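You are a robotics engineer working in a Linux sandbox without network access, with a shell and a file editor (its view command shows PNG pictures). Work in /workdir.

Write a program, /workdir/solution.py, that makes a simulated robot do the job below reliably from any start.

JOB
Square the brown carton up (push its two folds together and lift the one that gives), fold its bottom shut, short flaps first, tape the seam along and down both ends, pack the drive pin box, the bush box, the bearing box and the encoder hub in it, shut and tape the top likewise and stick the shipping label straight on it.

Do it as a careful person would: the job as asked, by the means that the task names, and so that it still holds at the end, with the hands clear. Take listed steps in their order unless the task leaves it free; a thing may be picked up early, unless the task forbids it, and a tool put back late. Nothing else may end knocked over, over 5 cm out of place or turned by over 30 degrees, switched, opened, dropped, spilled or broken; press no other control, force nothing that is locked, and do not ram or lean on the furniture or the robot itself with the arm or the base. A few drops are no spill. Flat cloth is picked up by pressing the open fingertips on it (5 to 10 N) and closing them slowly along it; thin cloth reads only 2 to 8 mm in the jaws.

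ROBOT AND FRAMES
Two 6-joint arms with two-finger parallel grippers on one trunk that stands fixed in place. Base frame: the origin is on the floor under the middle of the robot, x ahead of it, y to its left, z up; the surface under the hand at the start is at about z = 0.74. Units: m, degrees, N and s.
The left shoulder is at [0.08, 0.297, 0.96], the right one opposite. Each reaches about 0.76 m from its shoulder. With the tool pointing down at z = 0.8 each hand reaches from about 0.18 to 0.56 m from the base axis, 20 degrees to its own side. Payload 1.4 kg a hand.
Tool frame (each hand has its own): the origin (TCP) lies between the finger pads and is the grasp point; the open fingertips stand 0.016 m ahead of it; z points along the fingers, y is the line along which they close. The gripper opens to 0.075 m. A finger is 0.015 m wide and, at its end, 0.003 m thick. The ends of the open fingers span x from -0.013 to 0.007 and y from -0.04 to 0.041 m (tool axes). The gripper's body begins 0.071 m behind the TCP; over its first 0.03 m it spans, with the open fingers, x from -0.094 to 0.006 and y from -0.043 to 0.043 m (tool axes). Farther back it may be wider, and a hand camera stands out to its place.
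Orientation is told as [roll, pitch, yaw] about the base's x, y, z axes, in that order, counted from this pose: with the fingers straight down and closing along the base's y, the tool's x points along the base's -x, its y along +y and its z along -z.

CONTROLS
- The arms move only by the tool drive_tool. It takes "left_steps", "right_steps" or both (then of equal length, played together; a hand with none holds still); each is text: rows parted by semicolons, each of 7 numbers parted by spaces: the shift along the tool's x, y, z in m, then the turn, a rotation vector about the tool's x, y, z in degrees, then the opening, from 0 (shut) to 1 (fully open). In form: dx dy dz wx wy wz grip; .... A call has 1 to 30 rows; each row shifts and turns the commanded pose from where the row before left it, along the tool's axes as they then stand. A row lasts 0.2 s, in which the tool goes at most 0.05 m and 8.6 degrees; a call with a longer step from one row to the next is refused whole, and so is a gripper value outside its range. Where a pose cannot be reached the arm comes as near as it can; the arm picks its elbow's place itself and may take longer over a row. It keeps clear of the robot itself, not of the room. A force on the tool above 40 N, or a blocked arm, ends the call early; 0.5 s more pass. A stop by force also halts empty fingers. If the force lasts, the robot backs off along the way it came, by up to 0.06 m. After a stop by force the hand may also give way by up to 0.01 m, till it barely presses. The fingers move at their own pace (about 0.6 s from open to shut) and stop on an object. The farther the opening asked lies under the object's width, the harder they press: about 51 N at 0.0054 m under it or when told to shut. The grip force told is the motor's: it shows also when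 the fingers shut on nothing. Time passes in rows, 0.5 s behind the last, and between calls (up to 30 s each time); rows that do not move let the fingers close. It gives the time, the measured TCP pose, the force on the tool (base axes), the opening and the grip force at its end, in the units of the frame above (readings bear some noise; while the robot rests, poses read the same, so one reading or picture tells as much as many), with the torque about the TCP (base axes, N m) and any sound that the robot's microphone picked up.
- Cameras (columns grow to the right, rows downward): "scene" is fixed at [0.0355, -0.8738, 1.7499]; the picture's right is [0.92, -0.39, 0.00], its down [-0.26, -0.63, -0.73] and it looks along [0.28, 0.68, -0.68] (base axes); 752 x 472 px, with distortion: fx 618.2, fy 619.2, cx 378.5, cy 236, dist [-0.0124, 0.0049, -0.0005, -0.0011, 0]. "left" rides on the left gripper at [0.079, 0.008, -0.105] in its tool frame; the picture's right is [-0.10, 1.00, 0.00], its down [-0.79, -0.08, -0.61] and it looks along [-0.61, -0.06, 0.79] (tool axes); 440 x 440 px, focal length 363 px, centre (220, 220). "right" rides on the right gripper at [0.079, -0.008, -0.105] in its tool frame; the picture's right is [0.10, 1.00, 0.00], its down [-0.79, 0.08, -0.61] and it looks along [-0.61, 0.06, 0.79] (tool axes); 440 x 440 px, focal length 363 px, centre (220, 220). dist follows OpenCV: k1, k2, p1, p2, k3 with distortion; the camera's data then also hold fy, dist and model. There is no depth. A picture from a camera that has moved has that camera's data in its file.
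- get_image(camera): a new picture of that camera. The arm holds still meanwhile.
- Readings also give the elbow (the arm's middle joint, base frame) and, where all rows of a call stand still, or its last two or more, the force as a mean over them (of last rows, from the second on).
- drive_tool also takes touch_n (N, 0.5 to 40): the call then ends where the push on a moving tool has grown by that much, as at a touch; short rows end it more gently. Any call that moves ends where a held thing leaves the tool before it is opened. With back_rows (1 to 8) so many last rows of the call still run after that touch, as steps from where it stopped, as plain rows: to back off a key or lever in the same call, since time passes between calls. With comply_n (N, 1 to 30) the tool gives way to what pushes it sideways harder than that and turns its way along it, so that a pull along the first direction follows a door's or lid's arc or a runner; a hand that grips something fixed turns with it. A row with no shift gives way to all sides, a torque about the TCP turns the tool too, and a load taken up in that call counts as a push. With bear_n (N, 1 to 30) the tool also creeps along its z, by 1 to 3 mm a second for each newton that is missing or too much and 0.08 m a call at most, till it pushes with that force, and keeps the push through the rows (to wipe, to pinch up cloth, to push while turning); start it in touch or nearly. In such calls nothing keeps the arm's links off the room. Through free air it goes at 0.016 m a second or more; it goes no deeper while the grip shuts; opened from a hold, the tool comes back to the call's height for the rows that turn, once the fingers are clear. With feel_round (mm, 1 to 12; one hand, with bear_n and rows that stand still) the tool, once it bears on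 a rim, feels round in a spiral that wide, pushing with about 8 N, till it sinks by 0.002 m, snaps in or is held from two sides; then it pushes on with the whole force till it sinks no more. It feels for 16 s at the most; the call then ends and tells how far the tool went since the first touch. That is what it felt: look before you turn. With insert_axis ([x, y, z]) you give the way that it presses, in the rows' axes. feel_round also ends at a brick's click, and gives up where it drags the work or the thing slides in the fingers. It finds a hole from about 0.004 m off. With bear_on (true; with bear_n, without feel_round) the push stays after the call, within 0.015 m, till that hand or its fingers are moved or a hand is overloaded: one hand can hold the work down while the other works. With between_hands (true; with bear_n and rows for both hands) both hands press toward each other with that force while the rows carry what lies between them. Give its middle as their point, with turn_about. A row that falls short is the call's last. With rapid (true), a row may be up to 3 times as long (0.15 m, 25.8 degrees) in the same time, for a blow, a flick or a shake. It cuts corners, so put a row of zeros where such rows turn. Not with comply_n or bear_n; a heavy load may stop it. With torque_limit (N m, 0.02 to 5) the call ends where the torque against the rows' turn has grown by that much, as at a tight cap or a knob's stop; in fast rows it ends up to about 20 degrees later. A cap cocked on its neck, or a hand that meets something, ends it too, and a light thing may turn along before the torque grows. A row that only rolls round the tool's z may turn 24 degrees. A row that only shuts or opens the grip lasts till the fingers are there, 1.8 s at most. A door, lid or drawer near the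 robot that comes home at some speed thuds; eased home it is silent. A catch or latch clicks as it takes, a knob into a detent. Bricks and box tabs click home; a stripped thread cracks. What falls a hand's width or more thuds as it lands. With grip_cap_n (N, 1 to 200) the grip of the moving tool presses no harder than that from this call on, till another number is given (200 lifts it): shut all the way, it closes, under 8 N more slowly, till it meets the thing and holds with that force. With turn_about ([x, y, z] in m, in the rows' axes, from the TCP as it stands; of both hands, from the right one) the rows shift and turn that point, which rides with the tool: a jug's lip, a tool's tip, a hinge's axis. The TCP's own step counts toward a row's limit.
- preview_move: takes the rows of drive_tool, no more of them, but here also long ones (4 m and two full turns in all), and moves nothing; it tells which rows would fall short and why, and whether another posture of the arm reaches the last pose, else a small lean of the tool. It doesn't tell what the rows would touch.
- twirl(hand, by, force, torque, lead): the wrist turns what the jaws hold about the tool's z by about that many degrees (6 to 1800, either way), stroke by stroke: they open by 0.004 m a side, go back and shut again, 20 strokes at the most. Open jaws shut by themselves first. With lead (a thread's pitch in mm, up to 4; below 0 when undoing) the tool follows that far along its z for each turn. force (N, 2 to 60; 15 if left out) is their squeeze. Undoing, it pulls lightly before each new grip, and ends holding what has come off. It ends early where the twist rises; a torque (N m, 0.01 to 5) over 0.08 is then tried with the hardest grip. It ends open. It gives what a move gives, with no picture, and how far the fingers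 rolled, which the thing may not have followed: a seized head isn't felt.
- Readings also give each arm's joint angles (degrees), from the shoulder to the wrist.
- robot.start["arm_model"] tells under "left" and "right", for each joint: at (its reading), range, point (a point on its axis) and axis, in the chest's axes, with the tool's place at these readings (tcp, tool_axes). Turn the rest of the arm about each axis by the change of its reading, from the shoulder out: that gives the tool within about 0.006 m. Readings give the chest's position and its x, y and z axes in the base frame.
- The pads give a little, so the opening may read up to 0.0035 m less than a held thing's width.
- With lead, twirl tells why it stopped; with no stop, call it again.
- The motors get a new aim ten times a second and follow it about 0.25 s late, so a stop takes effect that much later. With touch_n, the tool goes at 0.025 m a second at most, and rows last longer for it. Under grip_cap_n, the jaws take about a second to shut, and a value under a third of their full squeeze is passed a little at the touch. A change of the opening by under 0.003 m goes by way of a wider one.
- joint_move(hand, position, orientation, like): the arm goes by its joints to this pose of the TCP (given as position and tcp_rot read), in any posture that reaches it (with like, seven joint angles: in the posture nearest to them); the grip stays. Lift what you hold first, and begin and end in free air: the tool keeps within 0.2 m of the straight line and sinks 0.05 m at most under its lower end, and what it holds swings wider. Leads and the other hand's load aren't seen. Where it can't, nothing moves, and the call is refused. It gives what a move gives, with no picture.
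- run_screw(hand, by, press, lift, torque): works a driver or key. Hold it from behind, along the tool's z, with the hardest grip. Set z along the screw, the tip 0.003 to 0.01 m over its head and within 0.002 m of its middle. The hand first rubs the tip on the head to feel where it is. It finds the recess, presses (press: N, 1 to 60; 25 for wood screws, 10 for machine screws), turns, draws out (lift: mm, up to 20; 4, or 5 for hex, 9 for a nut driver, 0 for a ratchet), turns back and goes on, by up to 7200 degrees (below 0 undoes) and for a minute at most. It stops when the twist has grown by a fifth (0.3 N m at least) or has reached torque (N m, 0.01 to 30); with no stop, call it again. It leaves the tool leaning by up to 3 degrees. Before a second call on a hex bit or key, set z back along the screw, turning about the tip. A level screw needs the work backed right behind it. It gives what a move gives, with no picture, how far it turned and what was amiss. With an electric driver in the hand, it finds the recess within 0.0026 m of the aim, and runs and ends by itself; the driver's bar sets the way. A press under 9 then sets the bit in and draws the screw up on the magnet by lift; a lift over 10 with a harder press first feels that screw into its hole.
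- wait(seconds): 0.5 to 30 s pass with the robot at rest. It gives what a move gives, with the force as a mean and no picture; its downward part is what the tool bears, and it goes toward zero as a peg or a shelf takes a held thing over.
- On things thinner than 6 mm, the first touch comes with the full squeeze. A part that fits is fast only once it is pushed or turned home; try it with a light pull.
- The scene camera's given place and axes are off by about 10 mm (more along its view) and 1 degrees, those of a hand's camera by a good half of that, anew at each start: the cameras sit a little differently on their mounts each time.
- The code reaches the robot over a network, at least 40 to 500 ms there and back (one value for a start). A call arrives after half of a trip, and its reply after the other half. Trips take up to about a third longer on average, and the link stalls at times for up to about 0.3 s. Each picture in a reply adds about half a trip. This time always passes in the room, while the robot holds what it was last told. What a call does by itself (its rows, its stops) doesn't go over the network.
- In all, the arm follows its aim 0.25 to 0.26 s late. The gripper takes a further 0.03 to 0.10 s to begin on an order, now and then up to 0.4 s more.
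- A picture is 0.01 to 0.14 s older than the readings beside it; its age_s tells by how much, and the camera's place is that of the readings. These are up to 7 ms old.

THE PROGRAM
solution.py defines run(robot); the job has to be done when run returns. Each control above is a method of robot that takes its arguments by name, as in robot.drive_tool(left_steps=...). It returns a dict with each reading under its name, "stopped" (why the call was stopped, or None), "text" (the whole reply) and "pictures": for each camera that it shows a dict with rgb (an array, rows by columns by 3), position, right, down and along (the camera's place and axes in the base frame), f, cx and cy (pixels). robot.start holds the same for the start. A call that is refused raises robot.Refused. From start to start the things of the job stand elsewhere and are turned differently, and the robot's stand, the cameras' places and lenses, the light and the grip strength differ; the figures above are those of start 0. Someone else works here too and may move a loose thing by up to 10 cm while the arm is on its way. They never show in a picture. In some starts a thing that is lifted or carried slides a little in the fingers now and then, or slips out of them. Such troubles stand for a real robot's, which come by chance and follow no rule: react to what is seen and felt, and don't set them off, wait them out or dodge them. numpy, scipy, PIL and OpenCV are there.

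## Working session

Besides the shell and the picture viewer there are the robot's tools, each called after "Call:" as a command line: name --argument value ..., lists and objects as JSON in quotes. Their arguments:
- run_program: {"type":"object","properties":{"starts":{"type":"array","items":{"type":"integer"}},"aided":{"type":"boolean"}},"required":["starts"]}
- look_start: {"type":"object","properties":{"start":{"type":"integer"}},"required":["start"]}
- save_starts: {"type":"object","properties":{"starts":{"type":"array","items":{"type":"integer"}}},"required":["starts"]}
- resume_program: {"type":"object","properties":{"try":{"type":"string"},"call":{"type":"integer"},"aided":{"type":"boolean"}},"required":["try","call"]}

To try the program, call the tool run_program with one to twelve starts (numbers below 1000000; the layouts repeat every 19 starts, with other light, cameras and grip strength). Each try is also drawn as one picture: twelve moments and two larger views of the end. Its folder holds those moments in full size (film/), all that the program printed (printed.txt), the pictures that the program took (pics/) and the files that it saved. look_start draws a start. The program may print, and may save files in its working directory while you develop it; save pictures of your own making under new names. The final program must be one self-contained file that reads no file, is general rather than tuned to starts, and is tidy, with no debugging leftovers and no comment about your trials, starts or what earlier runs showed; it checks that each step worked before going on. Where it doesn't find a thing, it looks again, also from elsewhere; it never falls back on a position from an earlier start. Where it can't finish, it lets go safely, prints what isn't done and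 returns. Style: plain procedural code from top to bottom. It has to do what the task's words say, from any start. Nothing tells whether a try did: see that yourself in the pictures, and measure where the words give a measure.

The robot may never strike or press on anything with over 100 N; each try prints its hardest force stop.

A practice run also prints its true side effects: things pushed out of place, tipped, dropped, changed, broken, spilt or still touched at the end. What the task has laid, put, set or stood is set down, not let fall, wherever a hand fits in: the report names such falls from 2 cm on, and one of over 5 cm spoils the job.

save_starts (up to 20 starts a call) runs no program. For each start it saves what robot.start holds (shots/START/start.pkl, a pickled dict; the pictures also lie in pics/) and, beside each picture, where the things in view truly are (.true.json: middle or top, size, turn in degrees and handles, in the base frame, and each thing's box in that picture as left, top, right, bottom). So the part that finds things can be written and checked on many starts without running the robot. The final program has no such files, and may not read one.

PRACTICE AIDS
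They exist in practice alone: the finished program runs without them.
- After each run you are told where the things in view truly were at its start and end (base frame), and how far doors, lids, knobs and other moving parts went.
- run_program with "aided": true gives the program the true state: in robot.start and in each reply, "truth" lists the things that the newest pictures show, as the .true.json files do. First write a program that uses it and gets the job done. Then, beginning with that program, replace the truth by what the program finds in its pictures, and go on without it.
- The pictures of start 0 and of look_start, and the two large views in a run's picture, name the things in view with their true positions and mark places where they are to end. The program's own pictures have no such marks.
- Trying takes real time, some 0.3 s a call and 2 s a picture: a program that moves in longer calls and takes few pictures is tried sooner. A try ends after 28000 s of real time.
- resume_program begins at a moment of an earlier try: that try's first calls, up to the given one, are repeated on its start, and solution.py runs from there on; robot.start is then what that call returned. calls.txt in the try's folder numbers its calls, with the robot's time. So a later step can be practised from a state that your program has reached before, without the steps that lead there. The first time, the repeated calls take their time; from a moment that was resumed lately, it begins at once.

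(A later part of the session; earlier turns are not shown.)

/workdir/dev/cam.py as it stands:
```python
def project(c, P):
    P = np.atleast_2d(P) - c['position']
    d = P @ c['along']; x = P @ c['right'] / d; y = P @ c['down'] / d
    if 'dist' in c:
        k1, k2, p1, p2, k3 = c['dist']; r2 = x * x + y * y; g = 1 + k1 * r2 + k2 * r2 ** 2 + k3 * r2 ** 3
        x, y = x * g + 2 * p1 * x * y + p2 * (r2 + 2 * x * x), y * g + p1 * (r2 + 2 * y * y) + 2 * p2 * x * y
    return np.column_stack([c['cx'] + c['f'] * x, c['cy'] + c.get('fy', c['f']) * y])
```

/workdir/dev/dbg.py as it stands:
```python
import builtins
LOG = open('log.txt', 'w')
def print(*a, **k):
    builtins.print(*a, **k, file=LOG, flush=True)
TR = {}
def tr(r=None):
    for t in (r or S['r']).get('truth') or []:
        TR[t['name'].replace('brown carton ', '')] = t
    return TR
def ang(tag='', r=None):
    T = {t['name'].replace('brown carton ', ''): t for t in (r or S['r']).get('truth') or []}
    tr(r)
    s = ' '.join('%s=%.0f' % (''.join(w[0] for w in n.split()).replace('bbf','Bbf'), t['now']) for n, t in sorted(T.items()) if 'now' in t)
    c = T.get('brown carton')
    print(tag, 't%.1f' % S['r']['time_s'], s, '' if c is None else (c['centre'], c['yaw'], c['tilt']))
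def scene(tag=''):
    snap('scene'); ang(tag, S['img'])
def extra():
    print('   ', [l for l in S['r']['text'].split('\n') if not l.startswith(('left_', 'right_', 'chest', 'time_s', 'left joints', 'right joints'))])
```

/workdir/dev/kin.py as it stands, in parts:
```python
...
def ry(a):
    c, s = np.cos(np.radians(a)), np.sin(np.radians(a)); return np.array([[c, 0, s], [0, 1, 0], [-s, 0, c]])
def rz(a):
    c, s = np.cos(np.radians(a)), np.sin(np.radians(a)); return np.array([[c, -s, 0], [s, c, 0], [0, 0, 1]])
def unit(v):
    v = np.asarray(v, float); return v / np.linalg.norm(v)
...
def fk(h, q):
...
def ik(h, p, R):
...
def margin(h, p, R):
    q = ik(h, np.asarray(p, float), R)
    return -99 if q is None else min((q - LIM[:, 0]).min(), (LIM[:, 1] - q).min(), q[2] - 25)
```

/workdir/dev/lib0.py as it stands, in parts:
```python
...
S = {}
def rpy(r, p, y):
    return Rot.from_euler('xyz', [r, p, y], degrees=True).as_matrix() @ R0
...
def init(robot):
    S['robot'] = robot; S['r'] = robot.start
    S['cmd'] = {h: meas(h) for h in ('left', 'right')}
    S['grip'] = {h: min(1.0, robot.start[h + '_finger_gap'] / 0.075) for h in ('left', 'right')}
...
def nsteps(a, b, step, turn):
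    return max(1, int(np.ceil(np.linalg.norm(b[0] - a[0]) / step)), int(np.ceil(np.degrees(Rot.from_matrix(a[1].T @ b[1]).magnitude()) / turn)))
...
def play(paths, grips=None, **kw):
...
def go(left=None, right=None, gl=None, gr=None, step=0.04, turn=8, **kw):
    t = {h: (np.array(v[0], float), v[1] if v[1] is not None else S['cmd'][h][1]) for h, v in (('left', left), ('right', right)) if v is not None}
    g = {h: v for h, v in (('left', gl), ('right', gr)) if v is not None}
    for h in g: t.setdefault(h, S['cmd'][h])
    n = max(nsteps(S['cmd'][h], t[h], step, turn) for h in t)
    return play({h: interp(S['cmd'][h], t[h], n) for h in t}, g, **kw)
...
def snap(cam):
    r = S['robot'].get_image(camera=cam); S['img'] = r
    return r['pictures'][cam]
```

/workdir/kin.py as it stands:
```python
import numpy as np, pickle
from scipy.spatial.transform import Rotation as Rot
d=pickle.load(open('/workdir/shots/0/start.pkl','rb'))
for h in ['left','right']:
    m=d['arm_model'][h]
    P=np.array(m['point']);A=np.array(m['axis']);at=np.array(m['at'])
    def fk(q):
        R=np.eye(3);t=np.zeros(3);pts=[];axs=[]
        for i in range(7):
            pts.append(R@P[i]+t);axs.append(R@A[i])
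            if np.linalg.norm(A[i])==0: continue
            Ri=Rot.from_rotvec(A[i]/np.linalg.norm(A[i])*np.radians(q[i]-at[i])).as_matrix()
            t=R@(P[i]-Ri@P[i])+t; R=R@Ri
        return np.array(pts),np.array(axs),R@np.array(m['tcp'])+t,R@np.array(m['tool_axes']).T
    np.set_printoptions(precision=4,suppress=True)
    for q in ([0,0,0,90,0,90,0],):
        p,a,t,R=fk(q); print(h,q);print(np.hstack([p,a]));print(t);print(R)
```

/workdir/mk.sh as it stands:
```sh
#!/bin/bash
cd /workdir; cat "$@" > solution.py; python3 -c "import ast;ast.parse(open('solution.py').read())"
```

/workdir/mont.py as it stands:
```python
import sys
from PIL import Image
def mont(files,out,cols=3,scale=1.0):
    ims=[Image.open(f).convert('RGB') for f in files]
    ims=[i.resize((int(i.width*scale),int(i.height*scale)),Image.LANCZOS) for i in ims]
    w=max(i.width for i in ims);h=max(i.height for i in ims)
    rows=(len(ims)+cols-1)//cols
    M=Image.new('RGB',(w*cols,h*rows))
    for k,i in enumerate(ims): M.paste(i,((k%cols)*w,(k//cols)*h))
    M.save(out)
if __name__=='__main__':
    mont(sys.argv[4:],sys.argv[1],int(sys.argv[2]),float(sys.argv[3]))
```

```bash
cd /workdir; ./L 150 | grep -v '^th.* l '
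```

```text
a t2.3 l [0.3602 0.0279 0.8504] [-14.1  -0.1  -0.4] err [0.2 2.9 0.4] [ 0.9 -0.1 -0.4] F [-2.3, 1.7, 0.8] gap 0.0 q [34 35 91 47 78 34]
a t2.3 r [ 0.3599 -0.4276  0.8492] [20.6 -0.1 -0.8] err [-0.1 -2.6 -0.8] [-1.4 -0.1 -0.8] F [-2.7, 0.9, 0.5] gap 0.0 q [-29  35  92  63  72 -29]
b t3.4 l [0.3582 0.0276 0.7772] [-13.8   0.7  -0.3] err [-1.8  5.6  2.2] [ 1.2  0.7 -0.3] F [0.6, 0.0, 0.9] gap 0.0 q [34 43 96 35 78 34]
b t3.4 r [ 0.354  -0.4231  0.7784] [21.9  1.2  0. ] err [-6.  -0.1  3.4] [-0.1  1.2  0. ] F [-0.4, 0.1, -0.5] gap 0.0 q [-28  43  97  52  71 -30]
STOP stopped in row 5 (left hand): the force on the tool changed by as much as was asked; the commanded pose now lies on the row's line, as far along 
c t5.1 l [0.3624 0.0254 0.7652] [-14.2  -0.3  -0.1] err [0. 0. 0.] [0. 0. 0.] F [-2.7, 1.5, 0.7] gap 0.0 q [34 44 96 32 78 35]
STOP stopped in row 6 (right hand): the force on the tool changed by as much as was asked; the commanded pose now lies on the row's line, as far along
c t6.9 r [ 0.3574 -0.4215  0.765 ] [22.1  0.3  0. ] err [0. 0. 0.] [0. 0. 0.] F [1.2, -1.3, -1.7] gap 0.0 q [-28  44  98  49  71 -30]
 t6.9 Bbf=0 btf=0 bw=178 fbf=0 lbf=0 ltf=0 lw=2 rbf=-0 ([0.375, -0.115, 0.742], -90.0, 0)
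d t8.3 l [0.3637 0.0178 0.7687] [-14.8  -0.8  -0.4] err [1.3 0.4 1.5] [ 0.2 -0.8 -0.4] F [-1.2, 1.0, 0.8] gap 0.0 q [35 44 95 32 78 35]
d t8.3 r [ 0.3584 -0.4227  0.7662] [21.8  0.1  0. ] err [ 1.  -1.2 -0.8] [-0.2  0.1  0. ] F [1.8, -1.6, -1.9] gap 0.0 q [-28  44  98  49  71 -30]
 t8.3 Bbf=0 btf=0 bw=178 fbf=0 lbf=0 ltf=0 lw=2 rbf=-0 ([0.375, -0.115, 0.742], -90.0, 0)
d t11.6 l [0.3632 0.0175 0.7687] [-15.   -0.5  -0.3] err [0.8 0.1 1.5] [-0.  -0.5 -0.3] F [-0.5, 0.3, 0.9] gap 0.0 q [35 44 95 32 78 35]
d t11.6 r [ 0.3562 -0.3955  0.7664] [21.3  0.5  0.5] err [-1.2 -4.  -0.6] [-0.7  0.5  0.5] F [1.6, -1.5, -0.2] gap 0.0 q [-24  42 102  46  71 -26]
 t11.6 Bbf=0 btf=0 bw=178 fbf=-0 lbf=0 ltf=0 lw=2 rbf=-0 rw=2 ([0.375, -0.112, 0.743], -90.0, 1)
th5 t12.9 r [ 0.3588 -0.3895  0.7793] [20.8 -0.3  0.5] err [ 1.4 -5.6 -2.3] [-1.2 -0.3  0.5] F [1.8, -1.1, -1.6] gap 0.0 q [-23  39 103  46  71 -25]
 t12.9 Bbf=0 btf=0 bw=178 fbf=-0 lbf=0 ltf=0 lw=2 rbf=-0 rw=2 ([0.375, -0.112, 0.742], -90.0, 0)
th10 t14.0 r [ 0.3582 -0.3866  0.7923] [20.8 -0.2  0.5] err [ 0.8 -4.7 -3.2] [-1.2 -0.2  0.5] F [0.5, -0.8, -0.8] gap 0.0 q [-23  37 103  48  71 -25]
 t14.0 Bbf=0 btf=0 bw=178 fbf=-0 lbf=0 ltf=0 lw=2 rbf=-0 rw=2 ([0.375, -0.112, 0.742], -90.0, 0)
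 t14.0 Bbf=0 btf=0 bw=178 lbf=0 ltf=0 lw=2 rbf=-0 rtf=-0 rw=2 ([0.375, -0.112, 0.742], -90.0, 0)
th15 t15.4 r [ 0.358  -0.3838  0.8061] [20.8 -0.2  0.5] err [ 0.6 -5.1 -2.7] [-1.2 -0.2  0.5] F [-0.4, -0.7, -1.3] gap 0.0 q [-23  35 103  51  71 -24]
 t15.4 Bbf=0 btf=0 bw=178 lbf=0 ltf=0 lw=2 rbf=-0 rtf=-0 rw=2 ([0.375, -0.112, 0.742], -90.0, 0)
th20 t16.4 r [ 0.3581 -0.3801  0.8176] [20.8 -0.2  0.5] err [ 0.7 -5.9 -3.7] [-1.2 -0.2  0.5] F [0.4, -0.4, -1.5] gap 0.0 q [-22  34 102  52  71 -24]
 t16.4 Bbf=0 btf=0 bw=178 lbf=0 ltf=0 lw=2 rbf=-0 rtf=-0 rw=2 ([0.375, -0.112, 0.742], -90.0, 0)
th30 t17.7 r [ 0.3582 -0.3667  0.8399] [20.7 -0.2  0.6] err [ 0.8 -5.  -3.6] [-1.3 -0.2  0.6] F [0.3, 0.2, -1.1] gap 0.0 q [-20  30 102  55  71 -22]
 t17.7 Bbf=0 btf=0 bw=178 fbf=-0 lbf=0 ltf=0 lw=2 rbf=-0 rtf=-0 rw=2 ([0.375, -0.112, 0.742], -90.0, 0)
 t17.7 Bbf=0 btf=0 bw=178 fbf=-0 lbf=0 ltf=0 lw=2 rbf=-0 rtf=-0 rw=2 ([0.375, -0.112, 0.742], -90.0, 0)
th45 t19.5 r [ 0.3596 -0.3389  0.8654] [20.6 -0.3  0.7] err [ 2.2 -4.2 -3.8] [-1.4 -0.3  0.7] F [2.2, -2.0, -0.8] gap 0.0 q [-16  26 102  58  70 -18]
 t19.5 Bbf=0 btf=0 bw=178 fbf=-0 lbf=0 ltf=0 lw=2 rbf=-0 rtf=-0 rw=2 ([0.375, -0.112, 0.742], -90.0, 0)
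th60 t21.1 r [ 0.3592 -0.3031  0.8876] [20.7 -0.3  0.6] err [ 1.8 -3.6 -4.5] [-1.3 -0.3  0.6] F [2.0, -0.6, -0.8] gap 0.0 q [-10  22 103  60  70 -12]
 t21.1 Bbf=0 btf=0 bw=178 fbf=-0 lbf=0 ltf=0 lw=2 rbf=-0 rtf=-0 rw=2 ([0.375, -0.112, 0.742], -90.0, 0)
 t21.1 Bbf=0 btf=0 bw=178 fbf=-0 ftf=-0 lbf=0 ltf=0 lw=2 rbf=-0 rtf=-0 rw=2 ([0.375, -0.112, 0.742], -90.0, 0)
th75 t23.0 r [ 0.358  -0.2631  0.9014] [20.7 -0.1  0.6] err [ 0.6 -4.6 -5.2] [-1.3 -0.1  0.6] F [0.2, -0.8, -0.8] gap 0.0 q [ -4  19 103  60  69  -4]
 t23.0 Bbf=0 btf=0 bw=178 fbf=-0 ftf=-0 lbf=0 ltf=0 lw=2 rbf=-0 rw=2 ([0.375, -0.112, 0.742], -90.0, 0)
th90 t24.7 r [ 0.3558 -0.2177  0.9071] [20.9  0.4  0.6] err [-1.6 -3.2 -4.4] [-1.1  0.4  0.6] F [2.4, 0.0, -0.7] gap 0.0 q [  4  18 103  58  69   4]
 t24.7 Bbf=0 btf=0 bw=178 fbf=-0 ftf=-0 lbf=0 ltf=0 lw=2 rbf=-0 rw=2 ([0.375, -0.112, 0.742], -90.0, 0)
th100 t26.0 r [ 0.3552 -0.1876  0.9056] [21.3  0.2  0.7] err [-2.2 -2.6 -3.7] [-0.7  0.2  0.7] F [-2.2, 0.0, -0.3] gap 0.0 q [  9  18 104  56  69   9]
 t26.0 Bbf=0 btf=0 bw=178 fbf=-0 ftf=-0 lbf=0 ltf=0 lw=2 rbf=-0 rw=2 ([0.375, -0.112, 0.742], -90.0, 0)
 t26.0 Bbf=0 btf=0 bw=178 fbf=-0 ftf=-0 lbf=0 ltf=0 lw=2 rbf=-0 rw=2 ([0.375, -0.112, 0.742], -90.0, 0)
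 t29.9 Bbf=0 bw=178 fbf=-0 ftf=-0 lbf=0 ltf=0 lw=2 rbf=-0 rw=2 ([0.375, -0.112, 0.742], -90.0, 0)
 t40.9 Bbf=0 bw=178 fbf=-0 ftf=-0 lbf=0 ltf=0 lw=2 rbf=-0 rw=2 ([0.375, -0.112, 0.742], -90.0, 0)
```

```bash
cd /workdir; cat > dev/col.py <<'E'
def hand_balls(gap):
    b = []
    for s in (-1, 1):
        for z, t in ((0.015, 0.003), (0.0, 0.006), (-0.015, 0.009), (-0.03, 0.016), (-0.045, 0.023), (-0.06, 0.03), (-0.075, 0.03)):
            b += [(0.005, s * gap / 2, z, 0.001), (0.005, s * (gap / 2 + t), z, 0.001)]
        for x, z, t in ((-0.01, 0.015, 0.003), (-0.021, 0.003, 0.005), (-0.032, -0.01, 0.007), (-0.044, -0.023, 0.01), (-0.055, -0.035, 0.013), (-0.078, -0.052, 0.018), (-0.1, -0.062, 0.022), (-0.05, -0.065, 0.03)):
            b += [(x, s * gap / 2, z, 0.001), (x, s * (gap / 2 + t), z, 0.001)]
    b += [(x, y, -0.083, 0.013) for x in (-0.088, -0.065, -0.04, -0.01) for y in (-0.033, 0, 0.033)]
    b += [(-0.044, 0, z, 0.031) for z in (-0.11, -0.13, -0.15, -0.17, -0.185)]
    b += [(x, 0, -0.125, 0.009) for x in (0.0, 0.02, 0.04, 0.06)] + [(0.086, 0, -0.118, 0.02)]
    return np.array(b)
def arm_balls(h, p, R, gap=0.0):
    q = ik(h, np.asarray(p, float), R)
    if q is None:
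        return None
    b = hand_balls(gap); b[:, :3] = b[:, :3] @ R.T + p
    p2, p3, p4, p5 = fk('right', q)[2]
    up3 = rz(q[0]) @ ry(q[1] + q[2] - 90)[:, 2]; up4 = rz(q[0]) @ ry(q[1] + q[2] + q[3] - 90)[:, 2]
    c = [(*(p5 + 0.065 * up4), 0.04), (*((p4 + p5) / 2 + 0.04 * up4), 0.035), (*p4, 0.038), (*p3, 0.05)]
    c += [(*(p4 + t * (p3 + 0.06 * up3 - p4)), 0.035) for t in np.linspace(0.15, 1, 6)]
    c += [(*(p2 + t * (p3 - p2)), 0.04) for t in np.linspace(0.2, 0.8, 4)]
    c = np.array(c)
    if h == 'left':
        c[:, 1] *= -1
    return np.vstack([b, c])
def box_gap(balls, box):
    c, R, half = box
    d = np.abs((balls[:, :3] - c) @ R) - half
    return (np.linalg.norm(np.maximum(d, 0), axis=1) + np.minimum(d.max(axis=1), 0) - balls[:, 3]).min()
def balls_gap(a, b):
    return (np.linalg.norm(a[:, None, :3] - b[None, :, :3], axis=2) - a[:, None, 3] - b[None, :, 3]).min()
PLATE = (np.array([0.0, 0.0, 0.87]), np.eye(3), np.array([0.125, 0.40, 0.027]))
def jgo(h, p, R, g=None, rate=6):
    q = ik(h, np.asarray(p, float), R); q0 = ik(h, *S['cmd'][h])
    n = int(np.abs(q - q0).max() / rate) + 2
    while True:
        ps = [fk(h, q0 + (q - q0) * i / n)[:2] for i in range(n + 1)]
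        if all(nsteps(a, b, 0.048, 8.4) == 1 for a, b in zip(ps, ps[1:])): break
        n += 1
    return play({h: ps[1:]}, None if g is None else {h: g})
E
cat > dev/e4.py <<'E'
def run(robot):
    init(robot); tr(); rng=np.random.default_rng(int(robot.start['left_position'][1]*1e4))
    out=[]
    c0=np.array(TR['left wall']['centre'])
    go(left=([0.25,0.45,0.98],rpy(0,0,0)),right=([0.25,-0.45,0.98],rpy(0,0,0)))
    for h in ('right','left'):
        n=0
        while n<26:
            tgt=c0+([0,-0.12,0] if h=='right' else [0,0.2,0])+np.r_[rng.uniform(-.05,.05,2),0]
            p=np.array([rng.uniform(0.15,0.45),tgt[1]+rng.uniform(-.25,.25),rng.uniform(0.87,1.05)])
            R=rpy(rng.uniform(-55,55),rng.uniform(-50,20),0)@rz(rng.uniform(-110,110))
            if margin(h,p,R)<8: continue
            cp=p+R@[0.079,0,-0.105]; v=R@unit([-0.5,0,0.86])
            if np.dot(unit(tgt-cp),v)<np.cos(np.radians(12)): continue
            q=ik(h,p,R); q0=ik(h,*S['cmd'][h]); ok=True
            for t in np.linspace(0,1,8):
                b=arm_balls(h,*fk(h,q0+(q-q0)*t)[:2],0.075)
                if b is None or (b[:,2]-b[:,3]).min()<0.84 or (b[:,0]+b[:,3]).max()>c0[0]+0.19 or box_gap(b,PLATE)<0.03: ok=False
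            if not ok: continue
            jgo(h,p,R); n+=1; S['r']=robot.wait(seconds=0.5)
            c=snap(h); c=dict(c); c.pop('rgb')
            out.append(dict(h=h,cam=c,truth=S['img']['truth'],r={k:v for k,v in S['r'].items() if k.startswith(h)},cmd=S['cmd'][h],q0=q0))
        jgo(h,[0.25,0.45 if h=='left' else -0.45,0.98],rpy(0,0,0))
    pickle.dump(out,open('cal.pkl','wb'))
E
./mk.sh dev/lib0.py dev/kin.py dev/col.py dev/dbg.py dev/e4.py
```

```text
(no output)
```

Call:
run_program --starts '[16,35,54]' --aided true

```text
start 16: the program ran to its end; ended at 271 s after 162 calls; force stops 0; side effects: none; picture: runs/008_start16/film.png
truly, at the start (base frame, m): brown carton middle [0.375, -0.115, 0.742], turned -90.0 degrees; drive pin box middle [0.316, 0.285, 0.755], turned 128.0 degrees; brown carton inside top [0.33, -0.115, 0.828], turned -90.0 degrees; bush box middle [0.241, 0.154, 0.755], turned -159.0 degrees; bearing box middle [0.274, 0.041, 0.75], turned -92.0 degrees; encoder hub middle [0.36, 0.08, 0.753], turned -90.0 degrees; shipping label middle [0.49, 0.13, 0.815], turned -90.0 degrees; brown carton front bottom flap middle [0.281, -0.115, 0.742], turned to 0.0 degrees (shut 90.0, open 0.0); brown carton left bottom flap middle [0.285, -0.08, 0.749], turned to 0.0 degrees (shut 90.0, open 0.0); brown carton left wall middle [0.375, -0.08, 0.749], turned to 2.0 degrees (shut 90.0, open 0.0); brown carton back bottom flap middle [0.281, -0.285, 0.752], turned to 0.0 degrees (shut 90.0, open 0.0); brown carton back wall middle [0.375, -0.285, 0.752], turned to 178.0 degrees (shut 90.0, open 0.0); brown carton left top flap middle [0.465, -0.08, 0.749], turned to 0.0 degrees (shut 90.0, open 0.0); brown carton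 front top flap middle [0.469, -0.115, 0.742], turned to 0.0 degrees (shut 90.0, open 0.0); label feeder middle [0.516, 0.13, 0.777], turned -90.0 degrees; brown carton right bottom flap middle [0.285, -0.32, 0.745], turned to -0.0 degrees (shut 90.0, open 0.0)
truly, at the end (base frame, m): brown carton middle [0.375, -0.115, 0.742], turned -90.0 degrees; brown carton inside top [0.33, -0.115, 0.828], turned -90.0 degrees; bearing box middle [0.274, 0.041, 0.75], turned -92.0 degrees; encoder hub middle [0.36, 0.08, 0.753], turned -90.0 degrees; shipping label middle [0.49, 0.13, 0.815], turned -90.0 degrees; brown carton right bottom flap middle [0.285, -0.32, 0.745], turned to -0.0 degrees (shut 90.0, open 0.0); brown carton back bottom flap middle [0.281, -0.285, 0.752], turned to 0.0 degrees (shut 90.0, open 0.0); red tape gun middle [0.394, -0.513, 0.769], turned 5.0 degrees; brown carton right wall middle [0.375, -0.32, 0.745], turned to 2.0 degrees (shut 90.0, open 0.0); brown carton back wall middle [0.375, -0.285, 0.752], turned to 178.0 degrees (shut 90.0, open 0.0); label feeder middle [0.516, 0.13, 0.777], turned -90.0 degrees; brown carton right top flap middle [0.465, -0.32, 0.745], turned to -0.0 degrees (shut 90.0, open 0.0); brown carton back top flap middle [0.469, -0.285, 0.752], turned to 0.0 degrees (shut 90.0, open 0.0); brown carton left bottom flap middle [0.285, -0.08, 0.749], turned to 0.0 degrees (shut 90.0, open 0.0); brown carton left wall middle [0.375, -0.08, 0.749], turned to 2.0 degrees (shut 90.0, open 0.0); brown carton front bottom flap middle [0.281, -0.115, 0.742], turned to 0.0 degrees (shut 90.0, open 0.0)
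truly, parts that move: brown carton front bottom flap turns from 90 (shut) to 0 (open) degrees: 0 at the start, 0 to 0 on the way, 0 at the end; brown carton left bottom flap turns from 90 (shut) to 0 (open) degrees: 0 at the start, 0 to 0 on the way, 0 at the end; brown carton left wall turns from 90 (shut) to 0 (open) degrees: 2 at the start, 2 to 2 on the way, 2 at the end; brown carton back bottom flap turns from 90 (shut) to 0 (open) degrees: 0 at the start, 0 to 0 on the way, 0 at the end; brown carton back wall turns from 90 (shut) to 0 (open) degrees: 178 at the start, 178 to 178 on the way, 178 at the end; brown carton left top flap turns from 90 (shut) to 0 (open) degrees: 0 at the start, 0 to 0 on the way, 0 at the end; brown carton front top flap turns from 90 (shut) to 0 (open) degrees: 0 at the start, 0 to 0 on the way, 0 at the end; brown carton right bottom flap turns from 90 (shut) to 0 (open) degrees: -0 at the start, -0 to -0 on the way, -0 at the end

start 35: the program ran to its end; ended at 240 s after 160 calls; force stops 0; side effects: none; picture: runs/008_start35/film.png
truly, at the start (base frame, m): brown carton middle [0.375, -0.115, 0.742], turned -90.0 degrees; drive pin box middle [0.316, 0.285, 0.755], turned 128.0 degrees; brown carton inside top [0.33, -0.115, 0.828], turned -90.0 degrees; bush box middle [0.241, 0.154, 0.755], turned -159.0 degrees; bearing box middle [0.274, 0.041, 0.75], turned -92.0 degrees; encoder hub middle [0.36, 0.08, 0.753], turned -90.0 degrees; shipping label middle [0.49, 0.13, 0.815], turned -90.0 degrees; brown carton left bottom flap middle [0.285, -0.08, 0.749], turned to 0.0 degrees (shut 90.0, open 0.0); brown carton front bottom flap middle [0.281, -0.115, 0.742], turned to 0.0 degrees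 (shut 90.0, open 0.0); brown carton left wall middle [0.375, -0.08, 0.749], turned to 2.0 degrees (shut 90.0, open 0.0); brown carton back bottom flap middle [0.281, -0.285, 0.752], turned to 0.0 degrees (shut 90.0, open 0.0); brown carton back wall middle [0.375, -0.285, 0.752], turned to 178.0 degrees (shut 90.0, open 0.0); brown carton left top flap middle [0.465, -0.08, 0.749], turned to 0.0 degrees (shut 90.0, open 0.0); label feeder middle [0.516, 0.13, 0.777], turned -90.0 degrees; brown carton front top flap middle [0.469, -0.115, 0.742], turned to 0.0 degrees (shut 90.0, open 0.0); brown carton right bottom flap middle [0.285, -0.32, 0.745], turned to -0.0 degrees (shut 90.0, open 0.0)
truly, at the end (base frame, m): drive pin box middle [0.316, 0.285, 0.755], turned 128.0 degrees; brown carton inside top [0.33, -0.115, 0.828], turned -90.0 degrees; bush box middle [0.241, 0.154, 0.755], turned -159.0 degrees; bearing box middle [0.274, 0.041, 0.75], turned -92.0 degrees; encoder hub middle [0.36, 0.08, 0.753], turned -90.0 degrees; shipping label middle [0.49, 0.13, 0.815], turned -90.0 degrees; brown carton left bottom flap middle [0.285, -0.08, 0.749], turned to 0.0 degrees (shut 90.0, open 0.0); brown carton front bottom flap middle [0.281, -0.115, 0.742], turned to 0.0 degrees (shut 90.0, open 0.0); brown carton left wall middle [0.375, -0.08, 0.749], turned to 2.0 degrees (shut 90.0, open 0.0); brown carton back bottom flap middle [0.281, -0.285, 0.752], turned to 0.0 degrees (shut 90.0, open 0.0); brown carton right bottom flap middle [0.285, -0.32, 0.745], turned to -0.0 degrees (shut 90.0, open 0.0); brown carton left top flap middle [0.465, -0.08, 0.749], turned to 0.0 degrees (shut 90.0, open 0.0); label feeder middle [0.516, 0.13, 0.777], turned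 -90.0 degrees; brown carton back wall middle [0.375, -0.285, 0.752], turned to 178.0 degrees (shut 90.0, open 0.0); brown carton right wall middle [0.375, -0.32, 0.745], turned to 2.0 degrees (shut 90.0, open 0.0); red tape gun middle [0.394, -0.513, 0.769], turned 5.0 degrees
truly, parts that move: brown carton left bottom flap turns from 90 (shut) to 0 (open) degrees: 0 at the start, 0 to 0 on the way, 0 at the end; brown carton front bottom flap turns from 90 (shut) to 0 (open) degrees: 0 at the start, 0 to 0 on the way, 0 at the end; brown carton left wall turns from 90 (shut) to 0 (open) degrees: 2 at the start, 2 to 2 on the way, 2 at the end; brown carton back bottom flap turns from 90 (shut) to 0 (open) degrees: 0 at the start, 0 to 0 on the way, 0 at the end; brown carton back wall turns from 90 (shut) to 0 (open) degrees: 178 at the start, 178 to 178 on the way, 178 at the end; brown carton left top flap turns from 90 (shut) to 0 (open) degrees: 0 at the start, 0 to 0 on the way, 0 at the end; brown carton front top flap turns from 90 (shut) to 0 (open) degrees: 0 at the start, 0 to 0 on the way, 0 at the end; brown carton right bottom flap turns from 90 (shut) to 0 (open) degrees: -0 at the start, -0 to -0 on the way, -0 at the end

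start 54: the simulator could not run this start; take another
```

```bash
cd /workdir; ./L; python3 - <<'E'
import pickle,glob
for f in sorted(glob.glob('runs/*/cal.pkl')):
    o=pickle.load(open(f,'rb')); print(f,len(o),[sum('box' in t for t in d['truth']) for d in o])
print([(t['name'],t.get('box')) for t in o[3]['truth']])
E
```

```text
STOP stopped in row 11 (right hand): the force on the tool passed its limit at 61 N (the readings are from after the stop); the commanded pose is now the measured one
runs/008_start16/cal.pkl 52 [0, 0, 0, 0, 0, 0, 0, 0, 0, 0, 0, 0, 0, 0, 0, 0, 0, 0, 0, 0, 0, 0, 0, 0, 0, 0, 0, 0, 0, 0, 0, 0, 0, 0, 0, 0, 0, 0, 0, 0, 0, 0, 0, 0, 0, 0, 0, 0, 0, 0, 0, 0]
runs/008_start35/cal.pkl 52 [0, 0, 0, 0, 0, 0, 0, 0, 0, 0, 0, 0, 0, 0, 0, 0, 0, 0, 0, 0, 0, 0, 0, 0, 0, 0, 0, 0, 0, 0, 0, 0, 0, 0, 0, 0, 0, 0, 0, 0, 0, 0, 0, 0, 0, 0, 0, 0, 0, 0, 0, 0]
[('brown carton', None), ('drive pin box', None), ('brown carton inside', None), ('bush box', None), ('bearing box', None), ('encoder hub', None), ('shipping label', None), ('brown carton back bottom flap', None), ('brown carton front bottom flap', None), ('brown carton right bottom flap', None), ('brown carton left bottom flap', None), ('brown carton back wall', None), ('brown carton right wall', None), ('brown carton left wall', None), ('brown carton back top flap', None), ('brown carton front top flap', None)]
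```

```bash
cd /workdir
cat >> dev/dbg.py <<'E'
import threading, os
WATCH = 900
def _dog():
    t0 = time.time()
    while time.time() - t0 < WATCH:
        threading.Event().wait(2)
    print('WATCHDOG'); os._exit(3)
threading.Thread(target=_dog, daemon=True).start()
E
ls -la --time-style=full-iso runs/008_start16 runs/008_start35 | cut -c30-; ls runs/ | tail -3; cat runs/008_start*/log.txt; tail -3 runs/008_start16/printed.txt;  tail -3 runs/008_start35/printed.txt; grep -n . runs/008_start35/calls.txt | head -3; ls runs/008_start54 2>/dev/null; ps aux | head -20
```

```text
4096 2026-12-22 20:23:55.517263577 +0000 .
4096 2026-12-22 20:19:59.073263577 +0000 ..
8256 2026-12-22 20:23:43.346825947 +0000 cal.pkl
3196 1970-01-01 00:00:00.000000000 +0000 calls.txt
4096 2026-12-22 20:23:55.389263577 +0000 film
0614 1970-01-01 00:00:00.000000000 +0000 film.png
   0 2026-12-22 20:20:00.485263577 +0000 log.txt
4096 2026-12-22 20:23:41.510442309 +0000 pics
   0 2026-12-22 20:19:59.531870148 +0000 printed.txt
0107 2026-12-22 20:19:58.876433512 +0000 solution.py



4096 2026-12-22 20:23:34.089263577 +0000 .
4096 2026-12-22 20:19:59.073263577 +0000 ..
0543 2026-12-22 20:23:22.921263577 +0000 cal.pkl
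3140 1970-01-01 00:00:00.000000000 +0000 calls.txt
4096 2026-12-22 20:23:34.013263577 +0000 film
8484 1970-01-01 00:00:00.000000000 +0000 film.png
   0 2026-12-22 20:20:00.473263577 +0000 log.txt
4096 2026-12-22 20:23:21.675297747 +0000 pics
   0 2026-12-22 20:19:59.745834505 +0000 printed.txt
0107 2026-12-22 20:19:59.078606632 +0000 solution.py
008_start16
008_start35
008_start54
STOP stopped in row 11 (right hand): the force on the tool passed its limit at 61 N (the readings are from after the stop); the commanded pose is now the measured one
1:1 2.4 s drive_tool
2:2 6.5 s drive_tool
3:3 7.6 s wait
log.txt
pics
printed.txt
solution.py
USER       PID %CPU %MEM    VSZ   RSS TTY      STAT START   TIME COMMAND
root         1  0.0  0.2  61932 11032 ?        S<Ll Dec22   0:16 /process_api --firecracker-init --addr 0.0.0.0:2024 --max-ws-buffer-size 32768 --block-local-connections --log-vsock-port 5002 --control-vsock-port 5001 --listen-vsock-port 2024 --tcp-readiness-only --auth-required
root         2  0.0  0.0      0     0 ?        S    Dec22   0:00 [kthreadd]
root         3  0.0  0.0      0     0 ?        S    Dec22   0:00 [pool_workqueue_release]
root         4  0.0  0.0      0     0 ?        I<   Dec22   0:00 [kworker/R-rcu_gp]
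root         5  0.0  0.0      0     0 ?        I<   Dec22   0:00 [kworker/R-sync_wq]
root         6  0.0  0.0      0     0 ?        I<   Dec22   0:00 [kworker/R-kvfree_rcu_reclaim]
root         7  0.0  0.0      0     0 ?        I<   Dec22   0:00 [kworker/R-slub_flushwq]
root         8  0.0  0.0      0     0 ?        I<   Dec22   0:00 [kworker/R-netns]
root         9  0.0  0.0      0     0 ?        I    Dec22   0:00 [kworker/0:0-events]
root        10  0.0  0.0      0     0 ?        I<   Dec22   0:00 [kworker/0:0H-kblockd]
root        12  0.0  0.0      0     0 ?        I    Dec22   0:00 [kworker/u8:0-events_unbound]
root        13  0.0  0.0      0     0 ?        I<   Dec22   0:00 [kworker/R-mm_percpu_wq]
root        14  0.0  0.0      0     0 ?        S    Dec22   0:00 [ksoftirqd/0]
root        15  0.0  0.0      0     0 ?        I    Dec22   0:00 [rcu_preempt]
root        16  0.0  0.0      0     0 ?        S    Dec22   0:00 [rcu_exp_par_gp_kthread_worker/0]
root        17  0.0  0.0      0     0 ?        S    Dec22   0:00 [rcu_exp_gp_kthread_worker]
root        18  0.0  0.0      0     0 ?        S    Dec22   0:00 [migration/0]
root        19  0.0  0.0      0     0 ?        I<   Dec22   0:00 [kworker/R-vmap_drain]
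root        20  0.0  0.0      0     0 ?        I<   Dec22   0:00 [kworker/R-vmap_drain_helpers]
```

```bash
cd /workdir; ls runs/008_start54/pics/*.png | tail -2; cat > dev/t.py <<'E'
exec(open('/workdir/dev/lib0.py').read()); exec(open('/workdir/dev/kin.py').read()); exec(open('/workdir/dev/cam.py').read())
for s in range(19):
    d=pickle.load(open(f'shots/{s}/start.pkl','rb'))
    T={}
    for c in ['scene','left','right']:
        for t in json.load(open(f'shots/{s}/pics/000_{c}.true.json'))['things']: T[t['name']]=t
    o=''
    for c in ('scene','left','right'):
        im=cv2.GaussianBlur(d['pictures'][c]['rgb'],(0,0),1.5).reshape(-1,3).astype(float)+3
        a=np.log(im[:,0]/im[:,1]); b=np.log(im[:,1]/im[:,2]); v=im.mean(1)
        g=(a<-0.12)&(b>0.05)&(v>50); br=(a>0.12)&(b>0.25)&(a<0.6)&(v>50); dk=v<45
        f=lambda m: '%5.2f %5.2f %3d'%(np.median(a[m]),np.median(b[m]),np.median(v[m])) if m.sum()>500 else ' '*15
        o+=' | '+f(g)+' ;'+f(br)+' ;'+f(dk)
    print('%2d'%s,o)
E
python3 dev/t.py;  python3 mont.py v/a.png 6 0.6 $(ls runs/008_start16/pics/*t.png | sed -n '3~3p') 
```

```text
runs/008_start54/pics/086_right.png
runs/008_start54/pics/090_right.png
 0  | -0.25  0.18 108 ; 0.18  0.35 114 ;-0.05  0.04  30 | -0.29  0.13 174 ; 0.12  0.30 177 ;-0.17  0.02  40 | -0.27  0.18 102 ; 0.15  0.35 109 ;-0.07  0.05  28
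 1  | -0.24  0.17 115 ; 0.18  0.35 111 ;-0.04  0.04  29 | -0.27  0.14 119 ; 0.16  0.31 131 ;-0.08  0.00  30 | -0.21  0.18 120 ; 0.21  0.35 122 ; 0.00  0.05  32
 2  | -0.25  0.12 128 ; 0.17  0.30 123 ;-0.07  0.00  33 | -0.22  0.15 154 ; 0.20  0.31 167 ;-0.02  0.00  41 | -0.24  0.14 128 ; 0.18  0.30 127 ;-0.03  0.03  34
 3  | -0.20  0.20 114 ; 0.22  0.38 109 ; 0.00  0.10  28 | -0.21  0.16 130 ;                ; 0.00  0.02  35 | -0.23  0.15 132 ; 0.18  0.33 132 ;-0.03  0.03  31
 4  | -0.17  0.24 106 ; 0.26  0.41 108 ; 0.05  0.08  38 | -0.18  0.22 118 ;                ; 0.04  0.10  31 | -0.16  0.23 115 ; 0.26  0.40 125 ; 0.06  0.11  28
 5  | -0.20  0.15 127 ; 0.21  0.33 122 ; 0.00  0.00  28 | -0.20  0.16 138 ; 0.22  0.32 134 ; 0.00  0.00  37 | -0.24  0.14 114 ; 0.18  0.31 121 ;-0.03  0.00  31
 6  | -0.17  0.21 119 ; 0.26  0.39 123 ; 0.05  0.10  31 | -0.16  0.21 126 ;                ; 0.05  0.08  36 | -0.18  0.19 118 ; 0.24  0.36 128 ; 0.04  0.10  31
 7  | -0.19  0.20 107 ; 0.23  0.40 104 ; 0.00  0.10  25 | -0.22  0.20 116 ; 0.21  0.37 123 ; 0.00  0.09  32 | -0.14  0.25 113 ; 0.28  0.42 123 ; 0.10  0.13  32
 8  | -0.22  0.24 115 ; 0.21  0.42 114 ; 0.00  0.14  31 | -0.20  0.24 104 ; 0.22  0.42 107 ; 0.00  0.12  27 | -0.20  0.24 139 ; 0.21  0.42 139 ; 0.00  0.13  37
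 9  | -0.28  0.13 101 ; 0.15  0.32 102 ;-0.10  0.00  27 | -0.26  0.12 123 ;                ;-0.06 -0.04  38 | -0.28  0.14 100 ; 0.14  0.32 105 ;-0.09  0.00  26
10  | -0.14  0.24 116 ; 0.28  0.42 117 ; 0.09  0.13  28 | -0.44  0.66 114 ; 0.38  0.43 144 ; 0.20  0.16  37 | -0.16  0.20 142 ; 0.24  0.37 150 ; 0.05  0.08  38
11  | -0.17  0.21 143 ; 0.24  0.38 144 ; 0.04  0.06  41 | -0.19  0.20 142 ;                ; 0.02  0.07  38 | -0.23  0.18 151 ; 0.18  0.34 152 ;-0.03  0.07  39
12  | -0.20  0.20 113 ; 0.22  0.38 112 ; 0.00  0.08  26 | -0.23  0.18 117 ; 0.19  0.35 121 ;-0.03  0.03  33 | -0.16  0.21 124 ; 0.25  0.38 135 ; 0.07  0.09  35
13  | -0.27  0.15 143 ; 0.14  0.32 143 ;-0.09  0.03  32 | -0.20  0.20 161 ;                ; 0.00  0.09  38 | -0.21  0.19 137 ; 0.20  0.35 144 ; 0.00  0.05  38
14  | -0.22  0.21 101 ; 0.21  0.39 103 ; 0.00  0.07  25 | -0.23  0.20 144 ;                ;-0.03  0.08  37 | -0.20  0.20 126 ; 0.21  0.39 123 ; 0.00  0.12  35
15  | -0.17  0.21 125 ; 0.26  0.37 127 ; 0.04  0.05  39 | -0.19  0.16 126 ;                ; 0.00  0.02  35 | -0.21  0.16 113 ; 0.22  0.32 129 ; 0.00  0.04  32
16  | -0.15  0.27 128 ; 0.27  0.45 125 ; 0.08  0.17  34 | -0.17  0.26 136 ; 0.23  0.43 162 ; 0.02  0.20  35 | -0.18  0.25 115 ; 0.24  0.42 118 ; 0.04  0.15  29
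17  | -0.18  0.20 101 ; 0.25  0.39 104 ; 0.05  0.08  29 | -0.18  0.21 124 ; 0.24  0.38 130 ; 0.03  0.07  32 | -0.15  0.20 120 ; 0.26  0.38 126 ; 0.07  0.07  33
18  | -0.25  0.16 114 ; 0.18  0.33 117 ;-0.05  0.03  32 | -0.21  0.15 126 ;                ; 0.00  0.03  33 | -0.21  0.16 112 ; 0.20  0.33 115 ; 0.00  0.03  30
```

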